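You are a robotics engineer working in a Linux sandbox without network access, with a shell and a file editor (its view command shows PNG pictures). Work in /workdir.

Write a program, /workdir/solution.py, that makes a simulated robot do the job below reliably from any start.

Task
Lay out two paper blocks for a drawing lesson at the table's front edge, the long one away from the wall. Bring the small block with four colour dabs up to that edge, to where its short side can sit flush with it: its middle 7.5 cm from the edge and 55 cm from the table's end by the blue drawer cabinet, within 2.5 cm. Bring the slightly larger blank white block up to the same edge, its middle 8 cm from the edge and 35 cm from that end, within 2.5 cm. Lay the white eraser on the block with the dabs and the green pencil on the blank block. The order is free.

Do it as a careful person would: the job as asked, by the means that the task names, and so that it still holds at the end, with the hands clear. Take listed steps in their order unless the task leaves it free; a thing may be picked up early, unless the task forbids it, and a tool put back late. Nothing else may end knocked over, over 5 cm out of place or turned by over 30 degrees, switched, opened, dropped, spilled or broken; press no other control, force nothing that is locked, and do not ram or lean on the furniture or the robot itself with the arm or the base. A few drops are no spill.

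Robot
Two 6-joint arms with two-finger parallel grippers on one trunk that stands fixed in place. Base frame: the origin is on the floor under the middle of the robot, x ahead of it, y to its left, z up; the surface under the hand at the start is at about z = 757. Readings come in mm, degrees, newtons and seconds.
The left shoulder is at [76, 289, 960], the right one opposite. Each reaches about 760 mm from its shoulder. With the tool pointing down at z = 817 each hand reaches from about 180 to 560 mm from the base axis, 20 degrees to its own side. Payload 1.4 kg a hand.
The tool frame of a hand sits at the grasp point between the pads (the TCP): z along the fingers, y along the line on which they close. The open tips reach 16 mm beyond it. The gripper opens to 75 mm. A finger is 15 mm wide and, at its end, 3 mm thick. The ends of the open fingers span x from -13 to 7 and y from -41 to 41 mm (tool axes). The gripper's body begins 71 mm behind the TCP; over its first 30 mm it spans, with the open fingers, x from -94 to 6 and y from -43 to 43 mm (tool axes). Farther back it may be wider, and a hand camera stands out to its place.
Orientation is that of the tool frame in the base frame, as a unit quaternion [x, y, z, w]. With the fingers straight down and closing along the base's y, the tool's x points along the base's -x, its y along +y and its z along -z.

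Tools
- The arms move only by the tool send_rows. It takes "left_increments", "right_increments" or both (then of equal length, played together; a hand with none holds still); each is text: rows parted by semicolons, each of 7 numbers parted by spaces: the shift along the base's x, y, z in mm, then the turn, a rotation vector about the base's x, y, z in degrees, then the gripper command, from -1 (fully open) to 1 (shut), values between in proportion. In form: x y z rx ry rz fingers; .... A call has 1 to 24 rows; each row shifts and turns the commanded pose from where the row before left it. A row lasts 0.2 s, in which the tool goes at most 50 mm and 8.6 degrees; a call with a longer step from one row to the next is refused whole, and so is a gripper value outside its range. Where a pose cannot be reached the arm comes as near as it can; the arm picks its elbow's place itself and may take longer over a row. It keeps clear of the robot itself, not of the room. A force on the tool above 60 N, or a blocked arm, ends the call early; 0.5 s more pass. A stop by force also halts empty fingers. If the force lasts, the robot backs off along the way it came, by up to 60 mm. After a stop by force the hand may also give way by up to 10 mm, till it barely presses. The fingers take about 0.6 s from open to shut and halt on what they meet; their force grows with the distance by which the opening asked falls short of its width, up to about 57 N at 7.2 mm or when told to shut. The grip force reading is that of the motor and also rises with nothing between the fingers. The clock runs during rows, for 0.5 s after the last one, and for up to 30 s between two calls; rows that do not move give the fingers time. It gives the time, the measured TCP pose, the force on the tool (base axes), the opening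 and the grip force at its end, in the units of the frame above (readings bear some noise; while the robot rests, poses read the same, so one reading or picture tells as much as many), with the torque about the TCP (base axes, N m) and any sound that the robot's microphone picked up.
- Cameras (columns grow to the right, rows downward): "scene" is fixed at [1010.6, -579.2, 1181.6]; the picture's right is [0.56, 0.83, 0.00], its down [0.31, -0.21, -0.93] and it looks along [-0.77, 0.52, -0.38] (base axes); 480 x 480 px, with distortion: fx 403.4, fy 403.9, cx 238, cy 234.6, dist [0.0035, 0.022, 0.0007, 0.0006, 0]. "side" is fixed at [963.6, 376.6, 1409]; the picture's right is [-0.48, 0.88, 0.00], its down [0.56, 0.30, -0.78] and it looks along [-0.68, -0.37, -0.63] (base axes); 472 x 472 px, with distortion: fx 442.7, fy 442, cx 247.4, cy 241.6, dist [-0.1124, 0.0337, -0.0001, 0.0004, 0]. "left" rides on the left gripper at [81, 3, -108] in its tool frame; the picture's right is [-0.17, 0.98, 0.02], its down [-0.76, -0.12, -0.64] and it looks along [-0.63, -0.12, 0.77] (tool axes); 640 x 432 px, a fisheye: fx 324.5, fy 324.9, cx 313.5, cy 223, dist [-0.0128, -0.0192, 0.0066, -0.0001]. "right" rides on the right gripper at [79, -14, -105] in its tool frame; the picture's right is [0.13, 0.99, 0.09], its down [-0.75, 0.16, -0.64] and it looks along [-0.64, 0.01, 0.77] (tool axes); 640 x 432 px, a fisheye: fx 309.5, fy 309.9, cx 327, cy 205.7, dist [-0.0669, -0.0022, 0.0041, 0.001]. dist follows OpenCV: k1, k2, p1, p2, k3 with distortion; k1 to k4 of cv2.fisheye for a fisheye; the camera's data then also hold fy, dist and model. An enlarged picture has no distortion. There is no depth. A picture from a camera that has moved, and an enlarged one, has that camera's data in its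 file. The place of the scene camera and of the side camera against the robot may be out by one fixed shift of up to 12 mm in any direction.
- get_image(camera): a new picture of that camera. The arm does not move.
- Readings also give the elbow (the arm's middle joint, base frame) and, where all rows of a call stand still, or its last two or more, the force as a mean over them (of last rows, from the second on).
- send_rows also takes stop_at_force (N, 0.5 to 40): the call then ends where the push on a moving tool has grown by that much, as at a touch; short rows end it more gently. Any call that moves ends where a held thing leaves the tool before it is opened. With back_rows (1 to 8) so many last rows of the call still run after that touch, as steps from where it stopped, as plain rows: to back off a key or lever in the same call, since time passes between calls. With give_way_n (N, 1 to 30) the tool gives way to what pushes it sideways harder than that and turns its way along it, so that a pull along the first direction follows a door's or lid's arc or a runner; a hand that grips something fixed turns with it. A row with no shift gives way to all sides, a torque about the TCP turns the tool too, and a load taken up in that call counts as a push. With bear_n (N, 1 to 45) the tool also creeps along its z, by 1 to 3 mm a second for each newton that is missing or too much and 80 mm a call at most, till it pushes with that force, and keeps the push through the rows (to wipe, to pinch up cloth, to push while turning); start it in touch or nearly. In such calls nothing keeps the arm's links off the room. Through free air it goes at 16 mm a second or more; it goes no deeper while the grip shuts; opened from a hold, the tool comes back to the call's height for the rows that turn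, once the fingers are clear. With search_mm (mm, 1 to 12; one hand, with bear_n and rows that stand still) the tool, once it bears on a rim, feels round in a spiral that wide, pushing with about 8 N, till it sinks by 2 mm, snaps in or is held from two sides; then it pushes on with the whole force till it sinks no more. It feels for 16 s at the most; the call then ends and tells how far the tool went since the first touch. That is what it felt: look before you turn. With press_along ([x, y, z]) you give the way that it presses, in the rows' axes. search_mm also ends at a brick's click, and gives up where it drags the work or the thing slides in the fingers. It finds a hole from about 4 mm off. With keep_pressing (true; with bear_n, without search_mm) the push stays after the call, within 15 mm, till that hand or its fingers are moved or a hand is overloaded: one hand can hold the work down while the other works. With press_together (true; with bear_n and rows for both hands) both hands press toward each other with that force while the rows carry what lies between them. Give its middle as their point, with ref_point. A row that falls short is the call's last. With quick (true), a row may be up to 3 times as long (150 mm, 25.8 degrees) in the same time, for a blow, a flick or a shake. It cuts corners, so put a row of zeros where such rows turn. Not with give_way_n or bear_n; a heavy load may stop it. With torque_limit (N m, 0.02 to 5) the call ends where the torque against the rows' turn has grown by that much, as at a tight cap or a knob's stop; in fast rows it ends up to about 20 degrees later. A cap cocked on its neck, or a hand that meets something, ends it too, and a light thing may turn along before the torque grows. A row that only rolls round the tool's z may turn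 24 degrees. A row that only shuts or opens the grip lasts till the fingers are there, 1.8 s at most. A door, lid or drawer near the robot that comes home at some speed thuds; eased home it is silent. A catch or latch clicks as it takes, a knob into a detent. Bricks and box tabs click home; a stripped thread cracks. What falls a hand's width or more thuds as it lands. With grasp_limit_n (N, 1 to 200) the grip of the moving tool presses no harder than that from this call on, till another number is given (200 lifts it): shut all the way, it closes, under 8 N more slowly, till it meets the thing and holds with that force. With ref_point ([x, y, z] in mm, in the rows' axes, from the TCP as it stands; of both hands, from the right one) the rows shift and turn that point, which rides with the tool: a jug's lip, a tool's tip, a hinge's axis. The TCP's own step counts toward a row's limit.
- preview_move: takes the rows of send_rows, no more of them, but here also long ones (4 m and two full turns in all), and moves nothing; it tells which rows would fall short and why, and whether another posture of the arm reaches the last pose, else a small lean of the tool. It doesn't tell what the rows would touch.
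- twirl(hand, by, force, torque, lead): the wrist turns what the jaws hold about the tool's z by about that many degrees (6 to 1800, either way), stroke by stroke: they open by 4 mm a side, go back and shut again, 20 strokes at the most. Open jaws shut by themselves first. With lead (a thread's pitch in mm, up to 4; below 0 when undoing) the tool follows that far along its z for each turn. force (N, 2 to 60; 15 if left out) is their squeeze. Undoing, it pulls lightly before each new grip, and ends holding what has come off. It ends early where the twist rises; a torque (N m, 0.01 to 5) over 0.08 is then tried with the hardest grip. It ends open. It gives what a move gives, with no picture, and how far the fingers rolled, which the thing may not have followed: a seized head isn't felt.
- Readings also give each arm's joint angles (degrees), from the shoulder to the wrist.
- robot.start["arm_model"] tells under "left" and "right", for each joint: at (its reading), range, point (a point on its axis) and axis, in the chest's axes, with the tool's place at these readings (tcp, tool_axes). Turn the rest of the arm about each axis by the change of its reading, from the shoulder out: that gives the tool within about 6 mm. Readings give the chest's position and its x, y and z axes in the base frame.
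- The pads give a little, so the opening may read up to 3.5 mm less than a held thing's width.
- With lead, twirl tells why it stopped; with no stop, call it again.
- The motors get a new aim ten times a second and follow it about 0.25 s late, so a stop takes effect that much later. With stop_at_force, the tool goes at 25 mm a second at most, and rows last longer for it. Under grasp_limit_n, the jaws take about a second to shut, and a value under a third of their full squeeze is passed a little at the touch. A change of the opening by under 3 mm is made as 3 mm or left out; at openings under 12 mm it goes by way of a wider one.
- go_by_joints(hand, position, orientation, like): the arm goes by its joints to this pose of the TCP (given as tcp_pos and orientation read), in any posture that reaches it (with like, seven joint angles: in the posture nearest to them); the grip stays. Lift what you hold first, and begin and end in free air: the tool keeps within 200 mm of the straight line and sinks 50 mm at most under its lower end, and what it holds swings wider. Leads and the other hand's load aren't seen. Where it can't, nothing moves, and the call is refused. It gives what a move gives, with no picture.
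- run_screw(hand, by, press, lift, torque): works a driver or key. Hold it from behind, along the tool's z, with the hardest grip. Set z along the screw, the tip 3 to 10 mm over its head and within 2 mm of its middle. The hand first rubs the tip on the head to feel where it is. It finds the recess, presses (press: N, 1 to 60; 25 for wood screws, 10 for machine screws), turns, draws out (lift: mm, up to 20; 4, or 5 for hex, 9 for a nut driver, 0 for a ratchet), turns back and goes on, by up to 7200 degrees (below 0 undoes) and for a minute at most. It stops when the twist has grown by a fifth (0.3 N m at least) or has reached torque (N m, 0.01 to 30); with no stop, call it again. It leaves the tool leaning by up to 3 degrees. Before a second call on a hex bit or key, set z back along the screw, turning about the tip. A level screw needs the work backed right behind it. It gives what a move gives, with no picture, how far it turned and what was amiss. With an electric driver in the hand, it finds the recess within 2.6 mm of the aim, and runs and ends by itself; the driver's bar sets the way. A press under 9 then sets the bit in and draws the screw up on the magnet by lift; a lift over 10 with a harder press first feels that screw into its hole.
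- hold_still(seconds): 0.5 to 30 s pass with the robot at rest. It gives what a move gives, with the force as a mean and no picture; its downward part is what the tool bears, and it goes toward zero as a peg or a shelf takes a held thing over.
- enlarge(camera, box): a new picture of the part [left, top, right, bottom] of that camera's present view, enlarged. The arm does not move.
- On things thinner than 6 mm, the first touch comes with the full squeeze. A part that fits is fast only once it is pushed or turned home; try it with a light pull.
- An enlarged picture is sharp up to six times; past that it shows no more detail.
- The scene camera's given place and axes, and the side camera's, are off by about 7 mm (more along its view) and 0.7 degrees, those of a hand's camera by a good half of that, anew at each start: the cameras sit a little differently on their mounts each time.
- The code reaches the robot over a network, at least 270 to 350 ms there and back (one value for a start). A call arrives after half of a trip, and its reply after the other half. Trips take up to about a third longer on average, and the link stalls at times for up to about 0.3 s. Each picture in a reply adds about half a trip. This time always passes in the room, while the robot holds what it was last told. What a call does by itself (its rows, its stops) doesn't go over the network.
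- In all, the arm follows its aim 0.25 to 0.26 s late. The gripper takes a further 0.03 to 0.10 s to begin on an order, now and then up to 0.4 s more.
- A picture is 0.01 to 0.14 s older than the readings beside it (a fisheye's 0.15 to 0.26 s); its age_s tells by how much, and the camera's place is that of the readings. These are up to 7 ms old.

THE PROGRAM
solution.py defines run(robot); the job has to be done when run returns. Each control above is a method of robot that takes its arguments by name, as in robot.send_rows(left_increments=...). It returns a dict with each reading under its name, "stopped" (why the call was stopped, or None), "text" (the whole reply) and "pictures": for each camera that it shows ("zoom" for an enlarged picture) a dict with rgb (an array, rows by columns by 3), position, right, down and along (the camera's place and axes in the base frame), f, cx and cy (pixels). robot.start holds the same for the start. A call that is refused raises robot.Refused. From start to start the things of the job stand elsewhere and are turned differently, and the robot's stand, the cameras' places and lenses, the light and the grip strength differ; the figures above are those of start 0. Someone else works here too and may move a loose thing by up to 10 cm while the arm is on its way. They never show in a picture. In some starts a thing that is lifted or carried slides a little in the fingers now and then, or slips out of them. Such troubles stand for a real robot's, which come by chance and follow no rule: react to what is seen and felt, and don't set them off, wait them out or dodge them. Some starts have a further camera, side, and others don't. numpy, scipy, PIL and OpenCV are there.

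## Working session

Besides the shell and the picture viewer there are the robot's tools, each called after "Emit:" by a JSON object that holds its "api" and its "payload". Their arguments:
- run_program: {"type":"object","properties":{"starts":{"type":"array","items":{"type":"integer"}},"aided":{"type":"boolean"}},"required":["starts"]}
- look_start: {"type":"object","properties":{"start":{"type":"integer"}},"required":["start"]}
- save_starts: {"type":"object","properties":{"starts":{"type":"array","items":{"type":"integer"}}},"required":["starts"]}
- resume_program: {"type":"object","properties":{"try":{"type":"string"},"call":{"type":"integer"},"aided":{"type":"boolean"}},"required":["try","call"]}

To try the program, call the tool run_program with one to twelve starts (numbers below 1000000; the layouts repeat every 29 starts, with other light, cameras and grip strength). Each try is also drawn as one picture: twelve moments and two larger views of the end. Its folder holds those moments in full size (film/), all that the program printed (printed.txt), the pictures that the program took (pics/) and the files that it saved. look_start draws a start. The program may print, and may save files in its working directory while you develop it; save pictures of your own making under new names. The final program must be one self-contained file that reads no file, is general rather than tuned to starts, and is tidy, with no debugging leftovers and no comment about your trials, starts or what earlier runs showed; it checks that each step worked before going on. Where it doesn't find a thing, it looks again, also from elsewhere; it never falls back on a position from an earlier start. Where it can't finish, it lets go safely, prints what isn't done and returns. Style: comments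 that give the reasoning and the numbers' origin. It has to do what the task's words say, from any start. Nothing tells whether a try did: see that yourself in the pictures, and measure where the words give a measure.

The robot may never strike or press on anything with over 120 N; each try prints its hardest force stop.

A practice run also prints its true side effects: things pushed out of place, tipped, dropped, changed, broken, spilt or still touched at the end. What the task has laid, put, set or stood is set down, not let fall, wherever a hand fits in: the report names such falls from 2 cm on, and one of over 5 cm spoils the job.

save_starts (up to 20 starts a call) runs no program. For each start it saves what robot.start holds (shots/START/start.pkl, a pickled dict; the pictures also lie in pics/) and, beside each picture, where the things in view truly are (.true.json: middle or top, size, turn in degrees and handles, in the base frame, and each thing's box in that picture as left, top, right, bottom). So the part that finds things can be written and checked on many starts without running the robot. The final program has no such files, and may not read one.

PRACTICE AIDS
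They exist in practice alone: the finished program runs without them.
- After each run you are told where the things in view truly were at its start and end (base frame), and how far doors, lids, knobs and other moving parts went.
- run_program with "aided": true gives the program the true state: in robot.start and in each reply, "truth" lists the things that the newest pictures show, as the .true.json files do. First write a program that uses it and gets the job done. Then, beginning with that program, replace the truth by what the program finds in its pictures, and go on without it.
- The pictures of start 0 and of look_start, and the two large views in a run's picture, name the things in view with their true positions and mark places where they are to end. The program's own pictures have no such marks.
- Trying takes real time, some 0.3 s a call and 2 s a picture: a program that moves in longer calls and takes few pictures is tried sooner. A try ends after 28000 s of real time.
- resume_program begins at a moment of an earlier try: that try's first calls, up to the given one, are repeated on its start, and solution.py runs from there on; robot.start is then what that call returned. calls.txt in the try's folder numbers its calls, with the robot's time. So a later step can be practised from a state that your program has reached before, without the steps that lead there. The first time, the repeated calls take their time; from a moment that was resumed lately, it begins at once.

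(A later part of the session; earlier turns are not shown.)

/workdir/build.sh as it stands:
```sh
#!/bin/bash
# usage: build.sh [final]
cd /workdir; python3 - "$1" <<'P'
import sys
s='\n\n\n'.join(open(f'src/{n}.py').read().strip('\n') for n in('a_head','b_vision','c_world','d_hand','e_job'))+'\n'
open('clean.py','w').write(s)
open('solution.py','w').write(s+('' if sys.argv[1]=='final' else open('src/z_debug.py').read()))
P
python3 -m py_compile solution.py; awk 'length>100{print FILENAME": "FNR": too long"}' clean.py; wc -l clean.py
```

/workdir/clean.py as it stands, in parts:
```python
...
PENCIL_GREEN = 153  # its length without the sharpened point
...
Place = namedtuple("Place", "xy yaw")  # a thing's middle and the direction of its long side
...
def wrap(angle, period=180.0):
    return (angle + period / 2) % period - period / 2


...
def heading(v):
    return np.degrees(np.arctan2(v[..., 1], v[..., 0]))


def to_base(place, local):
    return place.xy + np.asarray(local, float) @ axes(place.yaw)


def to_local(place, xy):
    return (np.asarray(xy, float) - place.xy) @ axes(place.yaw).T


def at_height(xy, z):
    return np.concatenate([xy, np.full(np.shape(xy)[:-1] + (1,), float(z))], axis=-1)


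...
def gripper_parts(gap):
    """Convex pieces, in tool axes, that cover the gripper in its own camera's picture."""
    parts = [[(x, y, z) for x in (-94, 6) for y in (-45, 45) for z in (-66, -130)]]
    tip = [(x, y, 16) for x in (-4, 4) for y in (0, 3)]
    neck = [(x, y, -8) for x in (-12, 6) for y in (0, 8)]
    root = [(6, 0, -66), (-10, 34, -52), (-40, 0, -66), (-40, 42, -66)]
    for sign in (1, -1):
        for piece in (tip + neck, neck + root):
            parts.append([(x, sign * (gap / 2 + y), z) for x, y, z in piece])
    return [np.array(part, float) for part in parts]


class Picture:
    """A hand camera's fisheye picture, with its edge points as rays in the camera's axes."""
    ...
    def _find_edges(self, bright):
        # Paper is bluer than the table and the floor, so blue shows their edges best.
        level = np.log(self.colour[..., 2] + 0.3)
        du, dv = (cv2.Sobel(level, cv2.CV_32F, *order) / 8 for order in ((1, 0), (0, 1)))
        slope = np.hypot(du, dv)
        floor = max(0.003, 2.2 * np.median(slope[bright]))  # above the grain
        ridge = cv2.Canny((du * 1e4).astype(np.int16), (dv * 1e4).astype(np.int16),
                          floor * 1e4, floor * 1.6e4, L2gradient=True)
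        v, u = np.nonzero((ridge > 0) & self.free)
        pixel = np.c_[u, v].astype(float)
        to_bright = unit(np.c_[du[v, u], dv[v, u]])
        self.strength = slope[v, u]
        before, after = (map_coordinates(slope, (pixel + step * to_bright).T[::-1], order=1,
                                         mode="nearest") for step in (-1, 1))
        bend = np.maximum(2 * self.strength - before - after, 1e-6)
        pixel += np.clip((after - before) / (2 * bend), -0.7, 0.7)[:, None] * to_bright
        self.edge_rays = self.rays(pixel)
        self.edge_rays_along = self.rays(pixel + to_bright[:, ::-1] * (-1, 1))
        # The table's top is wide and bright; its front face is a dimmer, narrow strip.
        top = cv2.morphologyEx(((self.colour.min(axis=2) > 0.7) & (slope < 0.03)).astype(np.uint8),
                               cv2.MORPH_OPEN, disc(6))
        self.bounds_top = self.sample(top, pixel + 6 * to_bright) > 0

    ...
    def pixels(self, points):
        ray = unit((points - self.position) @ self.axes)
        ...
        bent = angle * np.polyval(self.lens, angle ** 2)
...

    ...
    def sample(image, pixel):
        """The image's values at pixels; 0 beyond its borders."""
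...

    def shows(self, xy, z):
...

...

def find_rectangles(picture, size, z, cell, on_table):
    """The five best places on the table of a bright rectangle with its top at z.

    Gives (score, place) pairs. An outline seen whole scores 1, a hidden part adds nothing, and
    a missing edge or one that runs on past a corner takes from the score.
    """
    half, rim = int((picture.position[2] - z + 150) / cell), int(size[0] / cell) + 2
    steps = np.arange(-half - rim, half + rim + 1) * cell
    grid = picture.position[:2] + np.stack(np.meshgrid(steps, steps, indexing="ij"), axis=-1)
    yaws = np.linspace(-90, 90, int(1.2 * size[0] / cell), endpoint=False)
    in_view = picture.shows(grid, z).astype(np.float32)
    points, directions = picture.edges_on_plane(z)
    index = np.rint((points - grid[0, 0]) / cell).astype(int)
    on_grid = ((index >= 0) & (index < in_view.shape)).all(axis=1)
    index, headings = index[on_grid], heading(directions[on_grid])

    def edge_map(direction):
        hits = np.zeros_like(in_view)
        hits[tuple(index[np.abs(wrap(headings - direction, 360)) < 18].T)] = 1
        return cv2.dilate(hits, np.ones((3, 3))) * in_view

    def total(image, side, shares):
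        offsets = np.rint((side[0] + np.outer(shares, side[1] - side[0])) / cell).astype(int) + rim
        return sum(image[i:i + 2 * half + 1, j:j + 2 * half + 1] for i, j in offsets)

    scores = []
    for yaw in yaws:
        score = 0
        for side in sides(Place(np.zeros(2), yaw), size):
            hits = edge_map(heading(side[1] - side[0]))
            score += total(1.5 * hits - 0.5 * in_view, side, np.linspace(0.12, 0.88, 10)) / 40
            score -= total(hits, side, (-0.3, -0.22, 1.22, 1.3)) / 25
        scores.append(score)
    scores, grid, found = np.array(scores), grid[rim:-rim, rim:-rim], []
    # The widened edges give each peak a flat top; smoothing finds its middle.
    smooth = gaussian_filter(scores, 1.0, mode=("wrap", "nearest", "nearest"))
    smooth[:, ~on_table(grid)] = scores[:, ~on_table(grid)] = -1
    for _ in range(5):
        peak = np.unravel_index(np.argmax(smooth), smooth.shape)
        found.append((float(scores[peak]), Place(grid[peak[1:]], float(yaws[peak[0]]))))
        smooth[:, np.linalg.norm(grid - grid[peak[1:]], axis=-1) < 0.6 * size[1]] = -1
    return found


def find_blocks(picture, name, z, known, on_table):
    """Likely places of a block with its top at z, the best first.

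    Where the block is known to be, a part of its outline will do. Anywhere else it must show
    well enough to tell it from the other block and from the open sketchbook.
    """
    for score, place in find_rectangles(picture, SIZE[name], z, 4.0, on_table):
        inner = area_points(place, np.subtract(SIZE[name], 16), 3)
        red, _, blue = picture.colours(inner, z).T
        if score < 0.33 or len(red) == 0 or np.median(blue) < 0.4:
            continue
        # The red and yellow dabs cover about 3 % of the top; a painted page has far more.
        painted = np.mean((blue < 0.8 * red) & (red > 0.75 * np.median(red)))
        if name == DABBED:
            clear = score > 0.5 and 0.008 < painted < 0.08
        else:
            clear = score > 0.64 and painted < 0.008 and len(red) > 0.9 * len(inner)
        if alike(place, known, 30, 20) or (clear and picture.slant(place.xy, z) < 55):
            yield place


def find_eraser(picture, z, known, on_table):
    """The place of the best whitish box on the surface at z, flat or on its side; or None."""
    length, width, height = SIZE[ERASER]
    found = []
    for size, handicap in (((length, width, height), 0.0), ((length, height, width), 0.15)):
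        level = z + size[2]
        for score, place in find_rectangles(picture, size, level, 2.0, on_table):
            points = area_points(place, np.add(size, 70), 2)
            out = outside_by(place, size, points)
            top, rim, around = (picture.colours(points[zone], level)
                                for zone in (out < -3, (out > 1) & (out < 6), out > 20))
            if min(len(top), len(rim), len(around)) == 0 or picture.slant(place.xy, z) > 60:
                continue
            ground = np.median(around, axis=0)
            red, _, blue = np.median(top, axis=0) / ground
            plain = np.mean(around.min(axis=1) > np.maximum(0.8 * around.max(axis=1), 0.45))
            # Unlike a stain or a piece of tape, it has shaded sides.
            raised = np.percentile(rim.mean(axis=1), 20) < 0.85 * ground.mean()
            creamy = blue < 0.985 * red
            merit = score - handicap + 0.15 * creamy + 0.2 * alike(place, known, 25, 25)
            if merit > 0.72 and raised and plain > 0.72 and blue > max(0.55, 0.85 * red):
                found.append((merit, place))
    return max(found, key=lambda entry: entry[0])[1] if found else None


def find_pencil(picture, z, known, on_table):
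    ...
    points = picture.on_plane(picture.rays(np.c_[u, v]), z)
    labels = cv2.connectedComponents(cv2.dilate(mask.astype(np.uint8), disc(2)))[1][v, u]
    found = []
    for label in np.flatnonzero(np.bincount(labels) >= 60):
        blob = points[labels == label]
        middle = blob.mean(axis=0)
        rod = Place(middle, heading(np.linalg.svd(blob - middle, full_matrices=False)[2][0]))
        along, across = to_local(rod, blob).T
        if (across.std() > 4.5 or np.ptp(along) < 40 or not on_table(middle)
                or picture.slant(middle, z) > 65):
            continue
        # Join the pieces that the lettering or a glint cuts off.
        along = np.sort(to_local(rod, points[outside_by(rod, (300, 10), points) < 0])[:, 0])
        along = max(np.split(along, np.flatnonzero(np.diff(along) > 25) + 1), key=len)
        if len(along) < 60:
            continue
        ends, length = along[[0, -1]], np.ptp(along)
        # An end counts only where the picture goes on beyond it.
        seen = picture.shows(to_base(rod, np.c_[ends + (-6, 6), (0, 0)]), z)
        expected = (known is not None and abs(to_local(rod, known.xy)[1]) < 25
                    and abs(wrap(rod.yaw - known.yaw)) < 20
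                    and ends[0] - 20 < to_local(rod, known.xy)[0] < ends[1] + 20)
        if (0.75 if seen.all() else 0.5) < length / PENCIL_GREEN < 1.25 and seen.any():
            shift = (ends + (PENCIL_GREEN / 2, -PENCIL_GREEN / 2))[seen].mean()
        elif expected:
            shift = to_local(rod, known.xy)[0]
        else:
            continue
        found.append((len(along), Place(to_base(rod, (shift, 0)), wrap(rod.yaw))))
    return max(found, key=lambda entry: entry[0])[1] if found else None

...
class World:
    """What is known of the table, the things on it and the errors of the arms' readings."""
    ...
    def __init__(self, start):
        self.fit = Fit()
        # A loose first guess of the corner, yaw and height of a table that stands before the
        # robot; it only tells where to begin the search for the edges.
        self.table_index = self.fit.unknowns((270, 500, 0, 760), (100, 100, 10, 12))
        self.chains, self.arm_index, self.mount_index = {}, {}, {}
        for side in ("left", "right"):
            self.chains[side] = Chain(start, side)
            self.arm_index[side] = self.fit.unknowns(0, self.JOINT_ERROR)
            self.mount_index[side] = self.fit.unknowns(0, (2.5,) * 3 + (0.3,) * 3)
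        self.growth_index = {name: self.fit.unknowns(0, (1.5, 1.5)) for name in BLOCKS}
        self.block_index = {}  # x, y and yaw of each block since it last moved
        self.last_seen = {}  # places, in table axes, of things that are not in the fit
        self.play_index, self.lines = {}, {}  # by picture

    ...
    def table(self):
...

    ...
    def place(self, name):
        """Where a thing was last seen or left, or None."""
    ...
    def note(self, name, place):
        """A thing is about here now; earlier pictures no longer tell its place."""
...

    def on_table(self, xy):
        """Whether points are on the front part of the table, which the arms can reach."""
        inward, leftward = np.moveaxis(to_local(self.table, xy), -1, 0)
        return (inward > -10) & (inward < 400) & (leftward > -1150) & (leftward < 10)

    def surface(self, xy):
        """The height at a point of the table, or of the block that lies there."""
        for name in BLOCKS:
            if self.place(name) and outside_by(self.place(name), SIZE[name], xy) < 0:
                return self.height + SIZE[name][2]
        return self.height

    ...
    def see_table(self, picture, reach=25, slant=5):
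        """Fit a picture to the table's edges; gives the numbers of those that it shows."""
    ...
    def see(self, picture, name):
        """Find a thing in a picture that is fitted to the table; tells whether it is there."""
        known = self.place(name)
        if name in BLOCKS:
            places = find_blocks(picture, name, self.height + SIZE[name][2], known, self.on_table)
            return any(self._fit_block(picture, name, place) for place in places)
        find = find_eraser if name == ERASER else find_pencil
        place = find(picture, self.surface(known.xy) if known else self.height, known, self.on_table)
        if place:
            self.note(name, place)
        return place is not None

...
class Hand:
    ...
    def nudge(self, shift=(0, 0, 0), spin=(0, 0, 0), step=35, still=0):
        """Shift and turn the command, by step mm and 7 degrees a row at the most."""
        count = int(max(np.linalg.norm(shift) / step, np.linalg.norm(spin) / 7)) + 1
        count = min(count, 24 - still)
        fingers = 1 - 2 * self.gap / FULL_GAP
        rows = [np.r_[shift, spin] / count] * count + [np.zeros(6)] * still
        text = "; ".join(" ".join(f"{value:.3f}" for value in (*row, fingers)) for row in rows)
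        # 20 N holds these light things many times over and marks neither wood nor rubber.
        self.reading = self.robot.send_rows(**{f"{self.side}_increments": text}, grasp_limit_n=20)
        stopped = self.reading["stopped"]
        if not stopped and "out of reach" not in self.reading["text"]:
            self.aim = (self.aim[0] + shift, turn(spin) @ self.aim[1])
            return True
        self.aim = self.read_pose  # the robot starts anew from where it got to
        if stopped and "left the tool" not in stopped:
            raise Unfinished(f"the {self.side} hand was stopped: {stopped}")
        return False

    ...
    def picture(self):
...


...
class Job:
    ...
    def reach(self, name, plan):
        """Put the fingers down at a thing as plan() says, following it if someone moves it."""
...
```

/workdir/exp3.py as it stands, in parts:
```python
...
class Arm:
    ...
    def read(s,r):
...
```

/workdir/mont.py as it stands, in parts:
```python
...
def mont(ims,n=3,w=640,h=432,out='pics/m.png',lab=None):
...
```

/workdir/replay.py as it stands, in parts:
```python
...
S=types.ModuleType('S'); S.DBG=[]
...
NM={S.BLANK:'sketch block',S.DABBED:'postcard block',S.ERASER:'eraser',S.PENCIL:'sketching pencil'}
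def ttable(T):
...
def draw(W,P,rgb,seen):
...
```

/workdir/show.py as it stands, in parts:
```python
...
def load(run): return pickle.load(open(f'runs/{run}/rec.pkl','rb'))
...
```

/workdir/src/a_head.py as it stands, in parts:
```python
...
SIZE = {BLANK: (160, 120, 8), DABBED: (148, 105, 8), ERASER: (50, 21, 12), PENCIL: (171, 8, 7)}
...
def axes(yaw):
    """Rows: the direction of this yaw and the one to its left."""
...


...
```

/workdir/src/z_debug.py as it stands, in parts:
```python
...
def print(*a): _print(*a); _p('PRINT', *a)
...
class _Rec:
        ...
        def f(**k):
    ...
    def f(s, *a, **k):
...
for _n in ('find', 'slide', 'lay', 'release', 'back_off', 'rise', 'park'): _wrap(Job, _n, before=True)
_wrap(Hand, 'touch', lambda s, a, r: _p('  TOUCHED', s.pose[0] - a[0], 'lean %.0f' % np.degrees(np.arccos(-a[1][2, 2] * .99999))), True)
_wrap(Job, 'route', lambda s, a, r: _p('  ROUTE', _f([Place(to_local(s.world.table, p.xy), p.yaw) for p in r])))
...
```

View /workdir/pics/m.png

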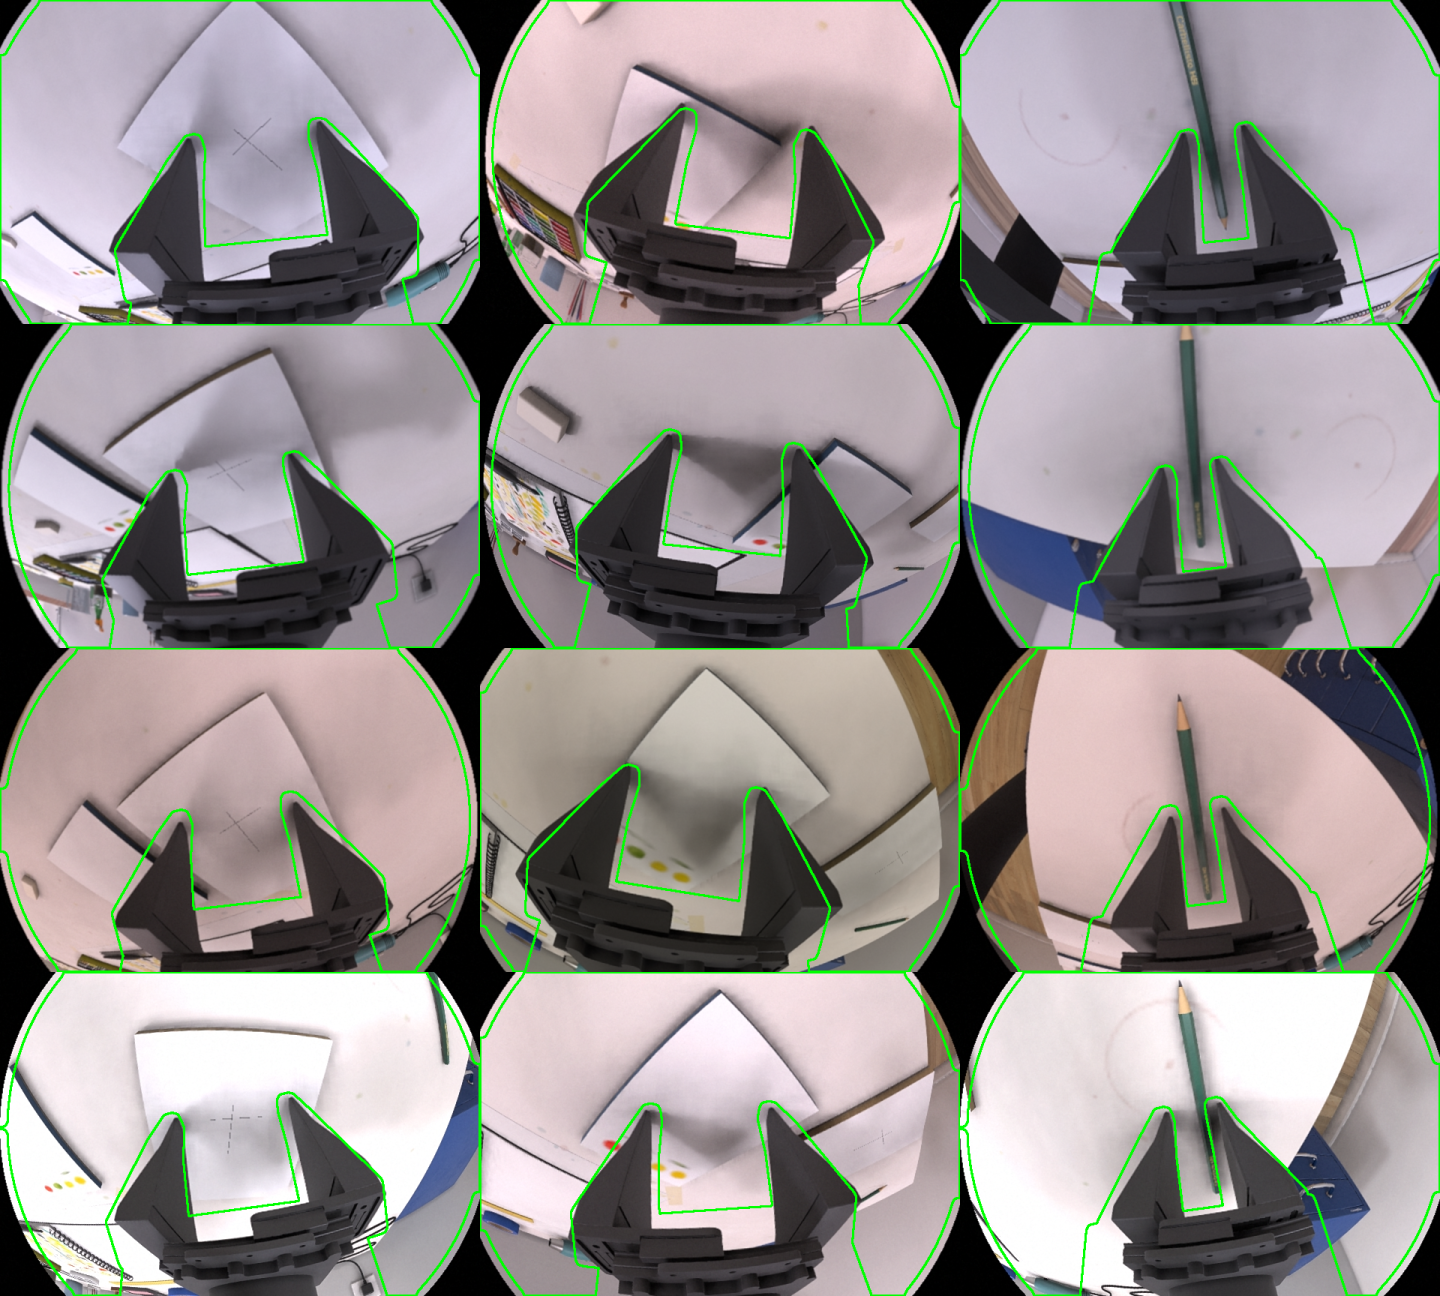

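```bash
cd /workdir && cat > ed.py <<'E'
def sub(f,*pairs):
    s=open(f'src/{f}.py').read()
    for a,b in zip(pairs[::2],pairs[1::2]):
        assert a in s,(f,a)
        s=s.replace(a,b)
    open(f'src/{f}.py','w').write(s)
def between(f,a,b,new):
    s=open(f'src/{f}.py').read(); i=s.index(a); j=s.index(b,i) if b else len(s)
    open(f'src/{f}.py','w').write(s[:i]+new+s[j:])
E
python3 - <<'E'
from ed import *
sub('b_vision','for y in (0, 3)]','for y in (0, 5)]','for y in (0, 8)]','for y in (0, 11)]','(-10, 34, -52), (-40, 0, -66), (-40, 42, -66)','(-7, 40, -52), (-40, 0, -66), (-40, 48, -66)',
'''        v, u = np.nonzero((ridge > 0) & self.free)
''','''        sharp = slope - cv2.blur(slope, (9, 9)) > 0.4 * floor  # unlike the hand's soft shadow
        v, u = np.nonzero((ridge > 0) & self.free & (sharp | (slope > 0.03)))
''',
'size, z, cell, on_table)','size, z, cell, table)','known, on_table)','known, table)','4.0, on_table)','4.0, table)','2.0, on_table)','2.0, table)',
'smooth[:, ~on_table(grid)] = scores[:, ~on_table(grid)] = -1','''off_table = ~on_table(table, grid)
    smooth[:, off_table] = scores[:, off_table] = -1''',
'''    on_grid = ((index >= 0) & (index < in_view.shape)).all(axis=1)
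    index, headings = index[on_grid], heading(directions[on_grid])
''','''    # The floor's grain would match anything; the table's own edge runs on past a flush block.
    usable = (((index >= 0) & (index < in_view.shape)).all(axis=1)
              & (picture.bounds_top | (to_local(table, points)[:, 0] > 0)))
    index, headings = index[usable], heading(directions[usable])
    clear_of_edge = to_local(table, grid)[..., 0] > 14
''',
'score -= total(hits, side,','score -= total(hits * clear_of_edge, side,',
'def find_rectangles(','''def on_table(table, xy):
    """Whether points are on the front part of the table, which the arms can reach."""
    inward, leftward = np.moveaxis(to_local(table, xy), -1, 0)
    return (inward > -10) & (inward < 400) & (leftward > -1150) & (leftward < 10)


def find_rectangles(''',
'not on_table(middle)','not on_table(table, middle)')
between('b_vision',"        # Join the pieces that","        expected = (known",'''        # The lettering breaks the green, so the rod is followed as far as it is dark.
        steps = np.arange(-180, 181, 2.0)
        strip = to_base(rod, np.stack(np.meshgrid(steps, np.arange(-10, 11)), axis=-1))
        shade = picture.sample(red, picture.pixels(at_height(strip, z)))
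        in_view = picture.shows(strip[10], z)
        dark = in_view & (shade[6:15].min(axis=0) < 0.62 * shade.max(axis=0))
        breaks = np.r_[steps[0], steps[~dark], steps[-1]]
        ends = np.array([breaks[breaks < along.min()].max(initial=steps[0]),
                         breaks[breaks > along.max()].min(initial=steps[-1])])
        # An end counts only where the picture goes on beyond it.
        seen = picture.shows(to_base(rod, np.c_[ends + (-4, 4), (0, 0)]), z)
''')
sub('b_vision','< length / PENCIL_GREEN','< np.ptp(ends) / PENCIL_GREEN')
between('c_world','    def on_table','    def surface','')
sub('c_world','self.on_table','self.table')
sub('d_hand','''        # 20 N holds these light things many times over and marks neither wood nor rubber.
        self.reading = self.robot.send_rows(**{f"{self.side}_increments": text}, grasp_limit_n=20)
''','''        # 20 N holds these light things many times over; empty jaws are quicker with no limit.
        self.reading = self.robot.send_rows(**{f"{self.side}_increments": text},
                                            grasp_limit_n=20 if self.load else 200)
''')
sub('z_debug','* .99999','* .999')
E
./build.sh; cat > rp.py <<'E'
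"""Offline replay of the vision on the aided logs and on recorded runs."""
import sys,pickle,glob,time,numpy as np,cv2,mont
import clean as S
from replay import NM,ttable,draw
def replay(f,verbose=0):
    L=pickle.load(open(f,'rb')); W=S.World(L[0]); ims=[];lab=[];first={'left':150,'right':60}; out=[]; t0=time.process_time(); tt,z=ttable(L[1]['all']); tt=S.Place(*tt)
    for i,r in enumerate(L[1:]):
        h=r['hand']; tag=r['tag']; tg=[k for k,v in NM.items() if tag.endswith(v)]
        TP={n:S.Place(S.to_local(tt,r['all'][v]['centre'][:2]),r['all'][v]['yaw']+(90 if n in S.BLOCKS else 0)-tt.yaw) for n,v in NM.items()}
        if tag.startswith(('held','over')): continue
        if tag.startswith(('drag','after','laid')):
            p=TP[tg[0]]; W.note(tg[0],S.Place(S.to_base(W.table,p.xy+5),p.yaw+W.table.yaw))
            if tag.startswith('drag') and L[i+2]['tag'].startswith('drag'): continue
        P=S.Picture(r['pictures'][h],h,r['state'])
        e=W.see_table(P,first[h],15) if first[h] else W.see_table(P); first[h]=0
        names=list(NM) if P.position[2]-W.height>220 else tg
        seen=[n for n in names if W.see(P,n)]
        s=''; bad=False
        for n in NM:
            if n in seen:
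                p=W.place(n); d=S.to_local(W.table,p.xy)-TP[n].xy; a=S.wrap(p.yaw-W.table.yaw-TP[n].yaw); s+=' | %s %4.0f %4.0f %3.0f'%(n[:3],*d,a); bad|=i>4 and (np.linalg.norm(d)>(22 if n==S.PENCIL else 15) or abs(a)>10) or np.linalg.norm(d)>40
            else: s+=' | %s      -       '%n[:3]; bad|=n in tg
        if verbose or bad:
            out.append('%2d %s %-14s %-6s %s'%(i,h[0],tag[:14],e,s)); ims.append(draw(W,P,r['pictures'][h]['rgb'],seen)); lab.append(f'{f[5:-8]} {i} {tag}')
    out.append(f'== {f[5:-8]} table {W.table.xy-tt.xy} {W.table.yaw-tt.yaw:.1f} z {W.height-z:.1f} {time.process_time()-t0:.0f}s')
    return out,ims,lab
if __name__=='__main__':
    from multiprocessing import Pool
    cv2.setNumThreads(1)
    v=int(sys.argv[1]); F=[f for a in sys.argv[2:] for f in sorted(glob.glob(f'runs/{a}/log.pkl'))]; I=[];Lb=[]
    for o,i,l in Pool(2,maxtasksperchild=1).starmap(replay,[(f,v) for f in F],1): print('\n'.join(o)); I+=i;Lb+=l
    if I: mont.mont(I[:16],4,440,297,lab=Lb)
E
export OMP_NUM_THREADS=1 OPENBLAS_NUM_THREADS=1; time python3 rp.py 0 '00[45]_*'
```

```text
1086 clean.py
== 004_start0 table [-14.6   0.5] 0.6 z 1.7 13s
== 004_start12 table [-13.8   0.4] 0.5 z 1.9 15s
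== 004_start16 table [-9.11644246  7.37116216] 0.8 z -0.3 14s
 6 l hover sketch b []      | bla      -        | dab      -        | era      -        | pen      -       
 7 l hover sketch b []      | bla      -        | dab      -        | era      -        | pen      -       
 8 l press sketch b []      | bla      -        | dab      -        | era      -        | pen      -       
13 l drag sketch bl [0, 1]  | bla      -        | dab      -        | era      -        | pen      -       
26 r at eraser      []      | bla      -        | dab      -        | era      -        | pen      -       
== 004_start25 table [-20.17151657   1.16080639] 1.7 z 0.9 13s
24 r at eraser      [0]     | bla      -        | dab      -        | era  -15  -10   1 | pen      -       
== 004_start5 table [ 7.46403889 -1.92319112] -0.4 z -2.1 13s
 5 l survey         [0]     | bla      -        | dab      -        | era      -        | pen  -15   22  -1
14 r hover postcard [1]     | bla      -        | dab   12   20   0 | era      -        | pen      -       
15 r hover postcard [1]     | bla      -        | dab    5   21   0 | era      -        | pen      -       
16 r press postcard [1]     | bla      -        | dab      -        | era      -        | pen      -       
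21 r drag postcard  [0]     | bla      -        | dab      -        | era      -        | pen      -       
28 r laid eraser    [1]     | bla      -        | dab      -        | era   15   17  -1 | pen      -       
== 004_start9 table [ 26.51717136 -17.61741728] -3.4 z -2.1 13s
== 005_start10 table [13.76662849  3.61609221] -0.5 z -2.3 13s
12 l drag sketch bl [0]     | bla      -        | dab      -        | era      -        | pen      -       
34 r laid eraser    [0, 1]  | bla   -3   -1   0 | dab   -1   -6   0 | era      -        | pen   -2   -7  -0
== 005_start14 table [17.77288243 -2.99985114] -1.5 z -9.0 17s
15 r press postcard [1]     | bla      -        | dab      -        | era      -        | pen      -       
== 005_start23 table [ 1.32723933 -3.08751989] -0.0 z -2.4 15s
15 r hover postcard [1]     | bla      -        | dab   -5  -30   1 | era      -        | pen      -       
== 005_start24 table [13.51668817 -5.51918015] -1.0 z -1.1 15s
18 r drag postcard  [0]     | bla      -        | dab   -8   15  -2 | era      -        | pen      -       
== 005_start27 table [ 0.73379681 -7.8470978 ] -1.7 z 4.2 16s
10 l drag sketch bl [0, 1]  | bla      -        | dab      -        | era      -        | pen      -       
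== 005_start28 table [ 2.92721929 -6.73127991] -0.6 z -1.4 16s
== 005_start4 table [ 8.1830651  -1.53885305] -0.8 z -1.2 13s
== 005_start8 table [15.74436973 -3.38459836] -1.8 z 4.0 14s
real	1m43.651s
user	3m16.017s
sys	0m4.068s
```

View /workdir/pics/m.png

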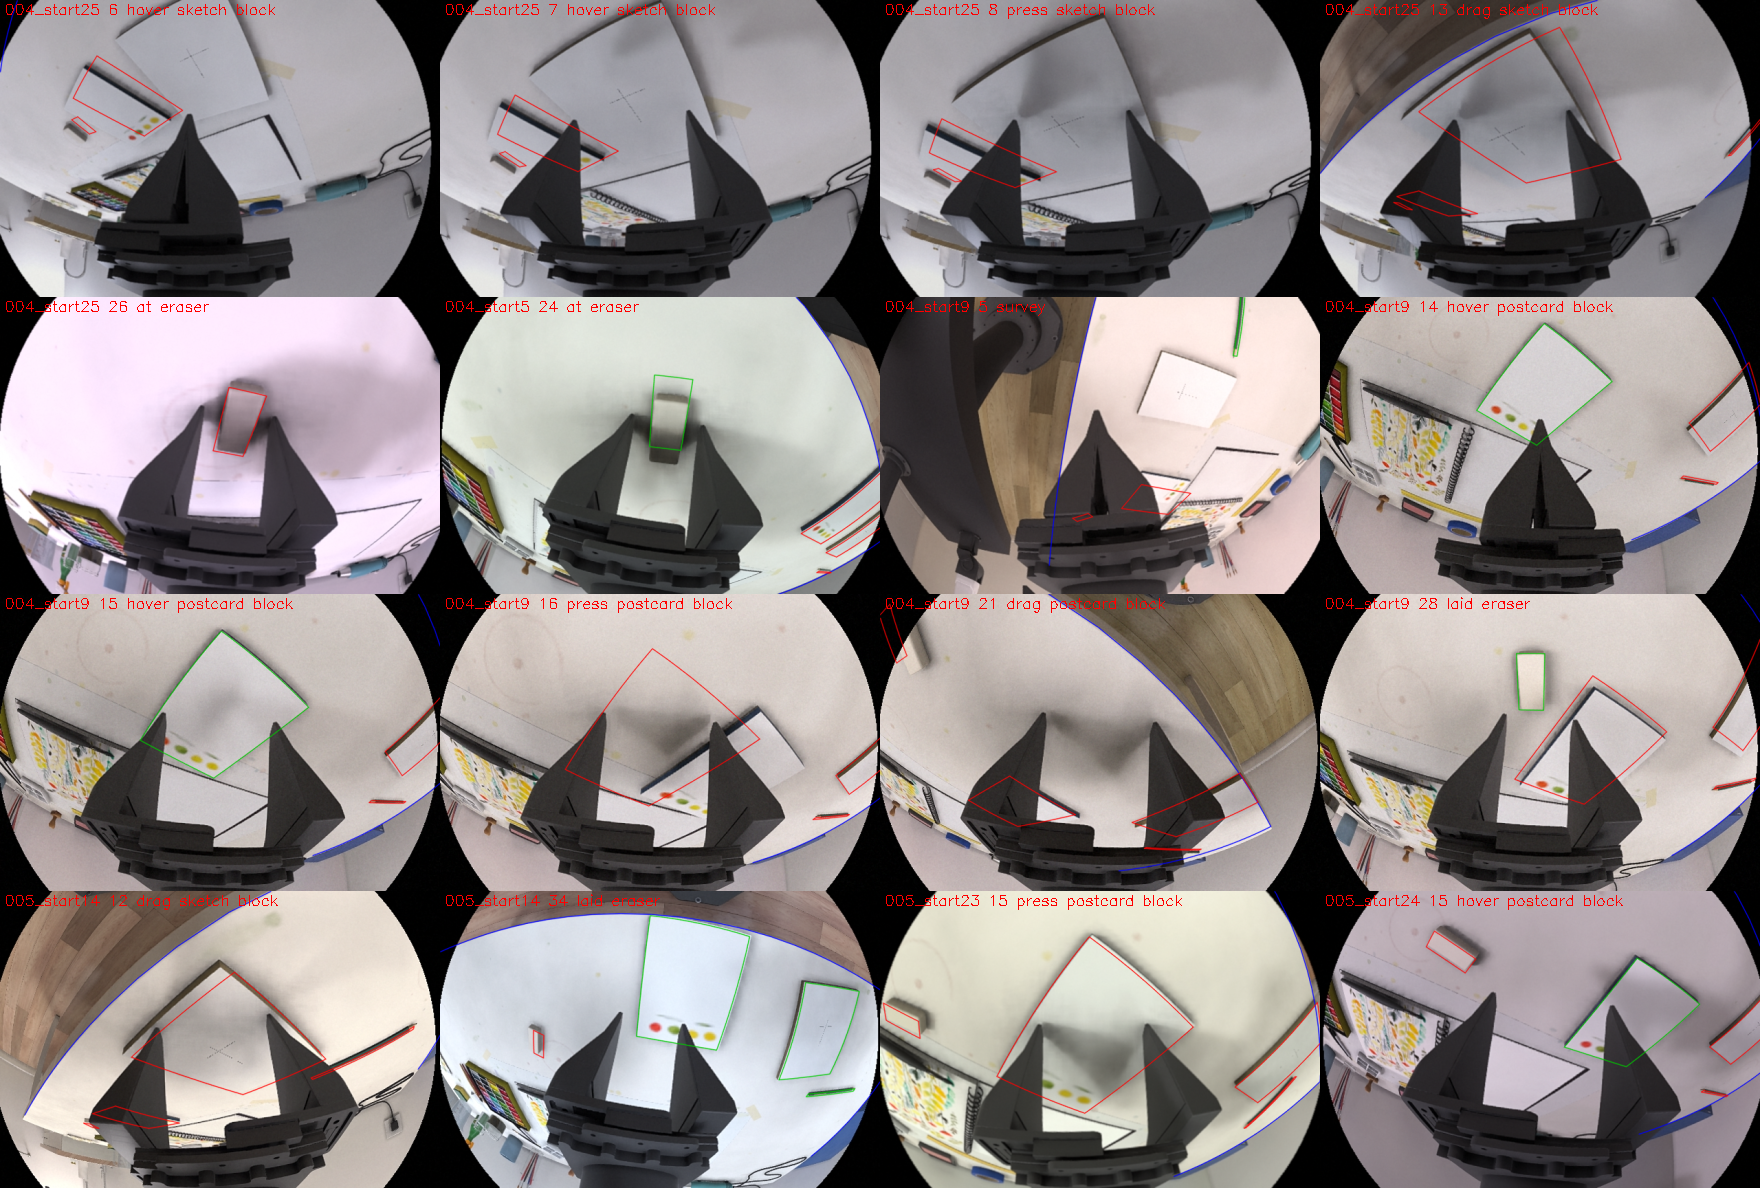

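```bash
cd /workdir && export OMP_NUM_THREADS=1 OPENBLAS_NUM_THREADS=1; python3 rp.py 1 004_start9 | head -14; cp pics/m.png pics/m1.png;  python3 rp.py 1 004_start25 | head -8; python3 -c "
import cv2,numpy as np
a=cv2.imread('pics/m1.png');b=cv2.imread('pics/m.png');cv2.imwrite('pics/m.png',np.vstack([a[:297*3],b[:297*2]]))"
```

```text
 0 l survey         [0, 1]  | bla      -        | dab      -        | era      -        | pen  -21   12  -1
 1 r survey         [0]     | bla      -        | dab      -        | era      -        | pen      -       
 2 r survey         [0]     | bla      -        | dab      -        | era    2    1  -2 | pen      -       
 3 r survey         [0]     | bla      -        | dab   -1  -19  -0 | era   -1  -20  -1 | pen      -       
 4 l survey         [0]     | bla      -        | dab      -        | era      -        | pen  -16   15  -1
 5 l survey         [0]     | bla      -        | dab      -        | era      -        | pen  -15   22  -1
 6 l hover sketch b [0, 1]  | bla   -2    4   0 | dab   -1    4  -0 | era      -        | pen   -6   13   1
 7 l hover sketch b [0, 1]  | bla   -3    3   0 | dab      -        | era      -        | pen      -       
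 8 l press sketch b []      | bla   -3    3   0 | dab      -        | era      -        | pen      -       
11 l drag sketch bl [0, 1]  | bla   -3    1   0 | dab      -        | era      -        | pen      -       
12 l after sketch b [0, 1]  | bla   -3    2   0 | dab      -        | era      -        | pen      -       
13 l home           [0, 1]  | bla   -3    1   0 | dab      -        | era      -        | pen   -5   10   2
14 r hover postcard [1]     | bla      -        | dab   12   20   0 | era      -        | pen      -       
15 r hover postcard [1]     | bla      -        | dab    5   21   0 | era      -        | pen      -       
 0 l survey         [0, 1]  | bla      -        | dab      -        | era      -        | pen   -7    1  -0
 1 r survey         [0]     | bla      -        | dab      -        | era      -        | pen      -       
 2 r survey         [0]     | bla      -        | dab      -        | era      -        | pen      -       
 3 r survey         [0]     | bla      -        | dab    4    8  -1 | era    5    6  -0 | pen      -       
 4 l survey         [0, 1]  | bla      -        | dab      -        | era      -        | pen   -2    1   0
 5 l survey         [0]     | bla      -        | dab      -        | era      -        | pen   -2    2   1
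 6 l hover sketch b []      | bla      -        | dab      -        | era      -        | pen      -       
 7 l hover sketch b []      | bla      -        | dab      -        | era      -        | pen      -       
```

View /workdir/pics/m.png

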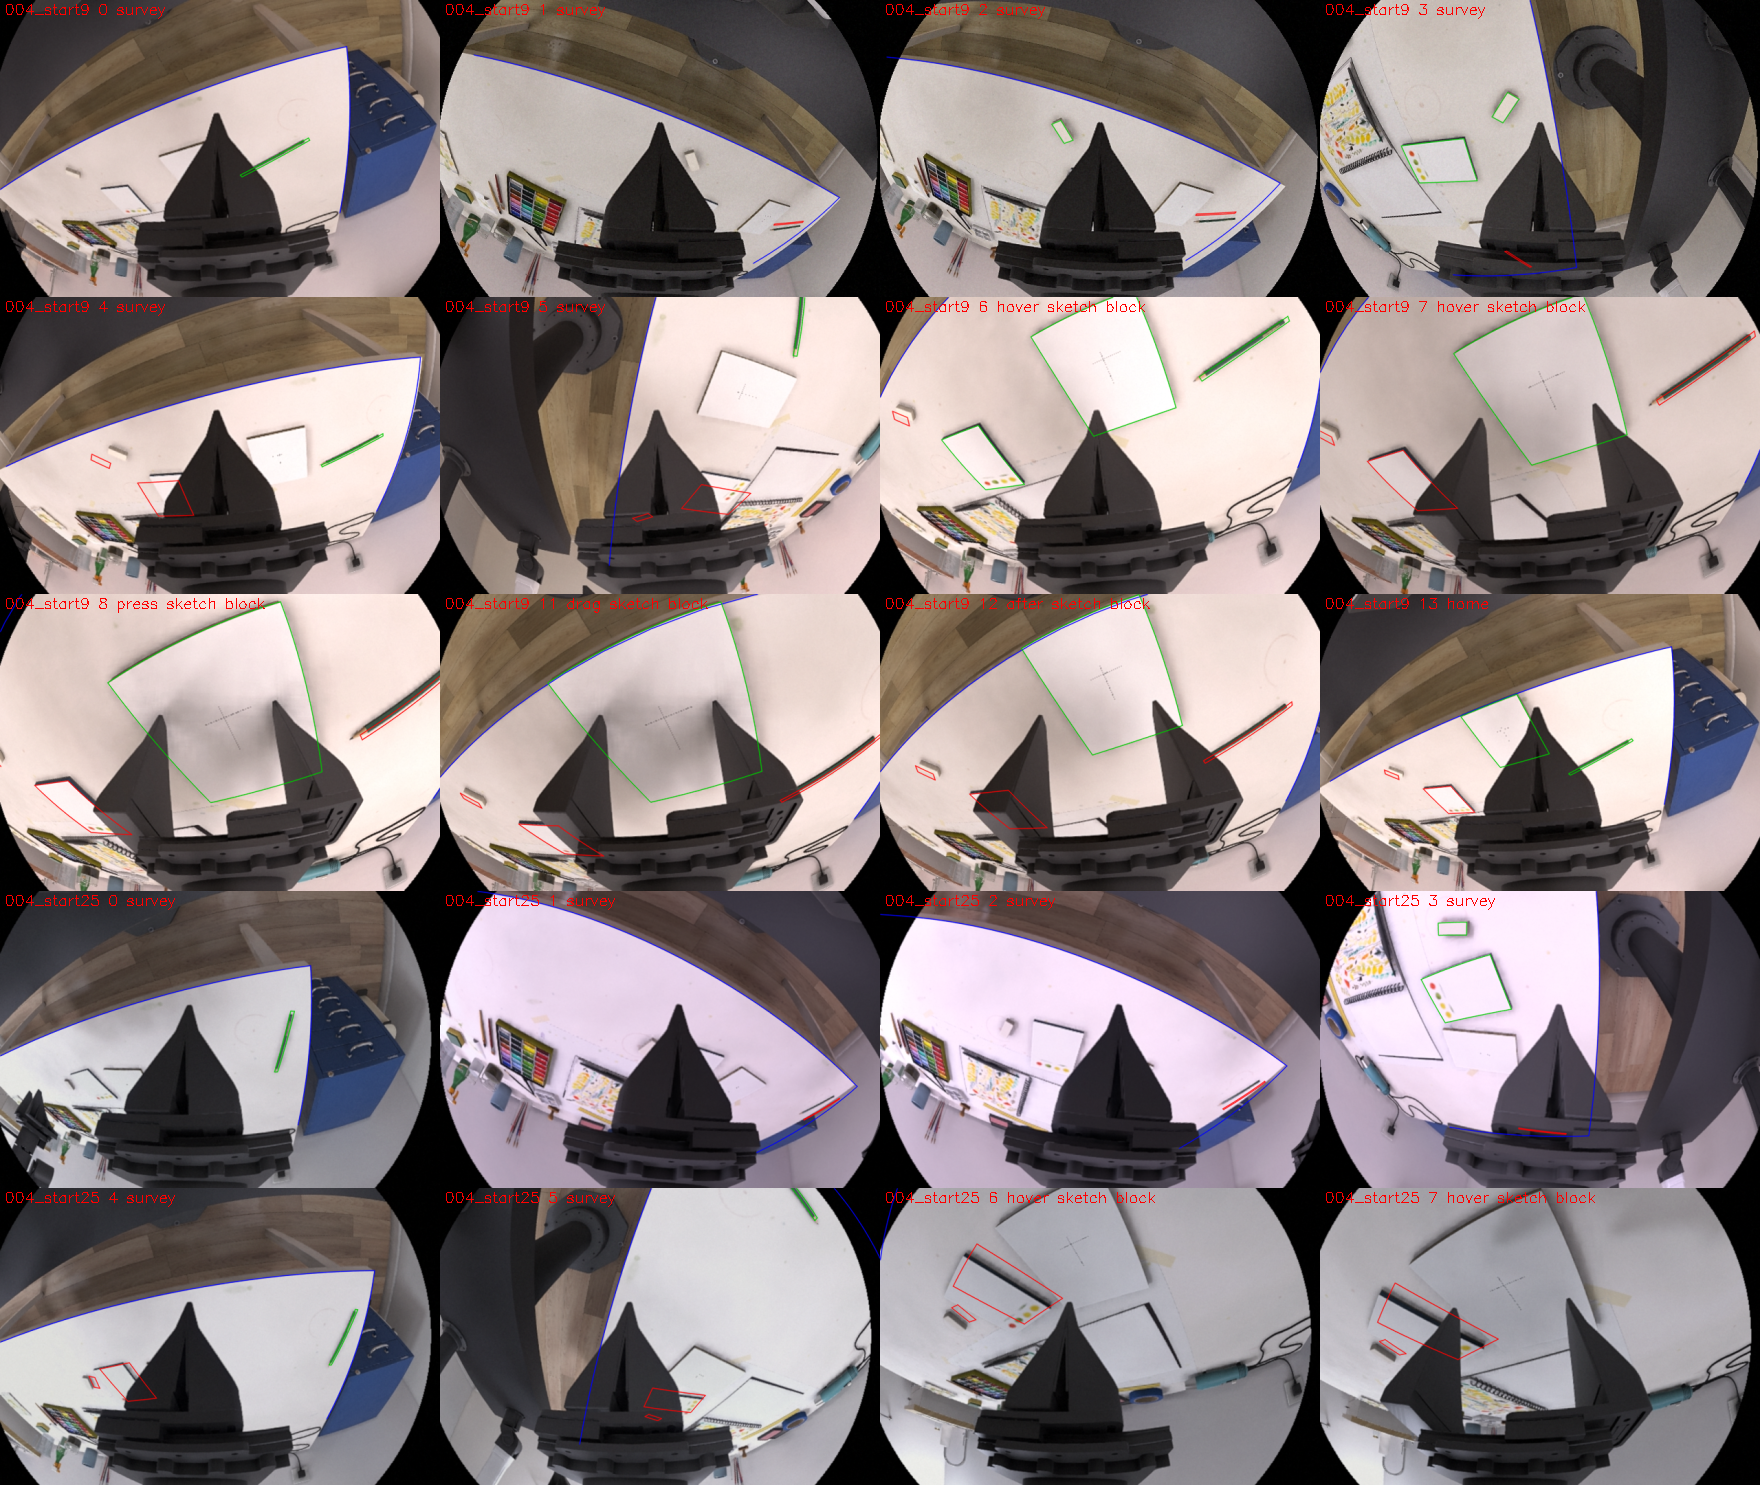

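```bash
cd /workdir && export OMP_NUM_THREADS=1 OPENBLAS_NUM_THREADS=1; cat > t9.py <<'E'
from show import *
I=[]
for run,ids in (('004_start9',(4,5)),('004_start25',(3,6)),('005_start23',(15,)),('004_start16',(1,))):
    L=pickle.load(open(f'runs/{run}/log.pkl','rb')); C=pickle.load(open(f'runs/{run}/cal.pkl','rb')); tab=S.Place(*C['table'])
    for i in ids:
        r=L[i+1]; h=r['hand']; P=S.Picture(r['pictures'][h],h,r['state']); P.position,P.axes=C['cams'][i]; im=r['pictures'][h]['rgb'][...,::-1].copy()
        n=S.DABBED if 'postcard' in r['tag'] else S.BLANK; c=r['all']['postcard block' if n==S.DABBED else 'sketch block']['centre']
        print(run,i,c,[(round(s,2),p.xy.round(),round(p.yaw)) for s,p in S.find_rectangles(P,S.SIZE[n],C['z']+8,4.,tab)[:2]])
        px=P.pixels(P.position+P.edge_rays@P.axes.T).round().astype(int); im[px[:,1].clip(0,431),px[:,0].clip(0,639)]=(255,0,255); I.append(im)
mont.mont(I,2,720,486)
E
python3 t9.py
```

```text
004_start9 4 [512.0, 164.0, 761.0] [(0.57, array([517., 148.]), -4), (0.23, array([545., -96.]), 79)]
004_start9 5 [512.0, 164.0, 761.0] [(0.96, array([520., 148.]), -4), (0.26, array([492., 296.]), -79)]
004_start25 3 [536.0, -10.0, 767.0] [(0.47, array([531.,  -3.]), -11), (0.47, array([ 499., -131.]), -86)]
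004_start25 6 [536.0, -10.0, 767.0] [(0.8, array([531.,  -4.]), -11), (0.36, array([ 495., -128.]), -82)]
005_start23 15 [456.0, -38.0, 760.0] [(0.37, array([ 632., -178.]), 0), (0.32, array([ 504., -230.]), -70)]
004_start16 1 [549.0, 208.0, 768.0] [(0.4, array([485.,  13.]), -4), (0.24, array([ 633., -287.]), 86)]
```

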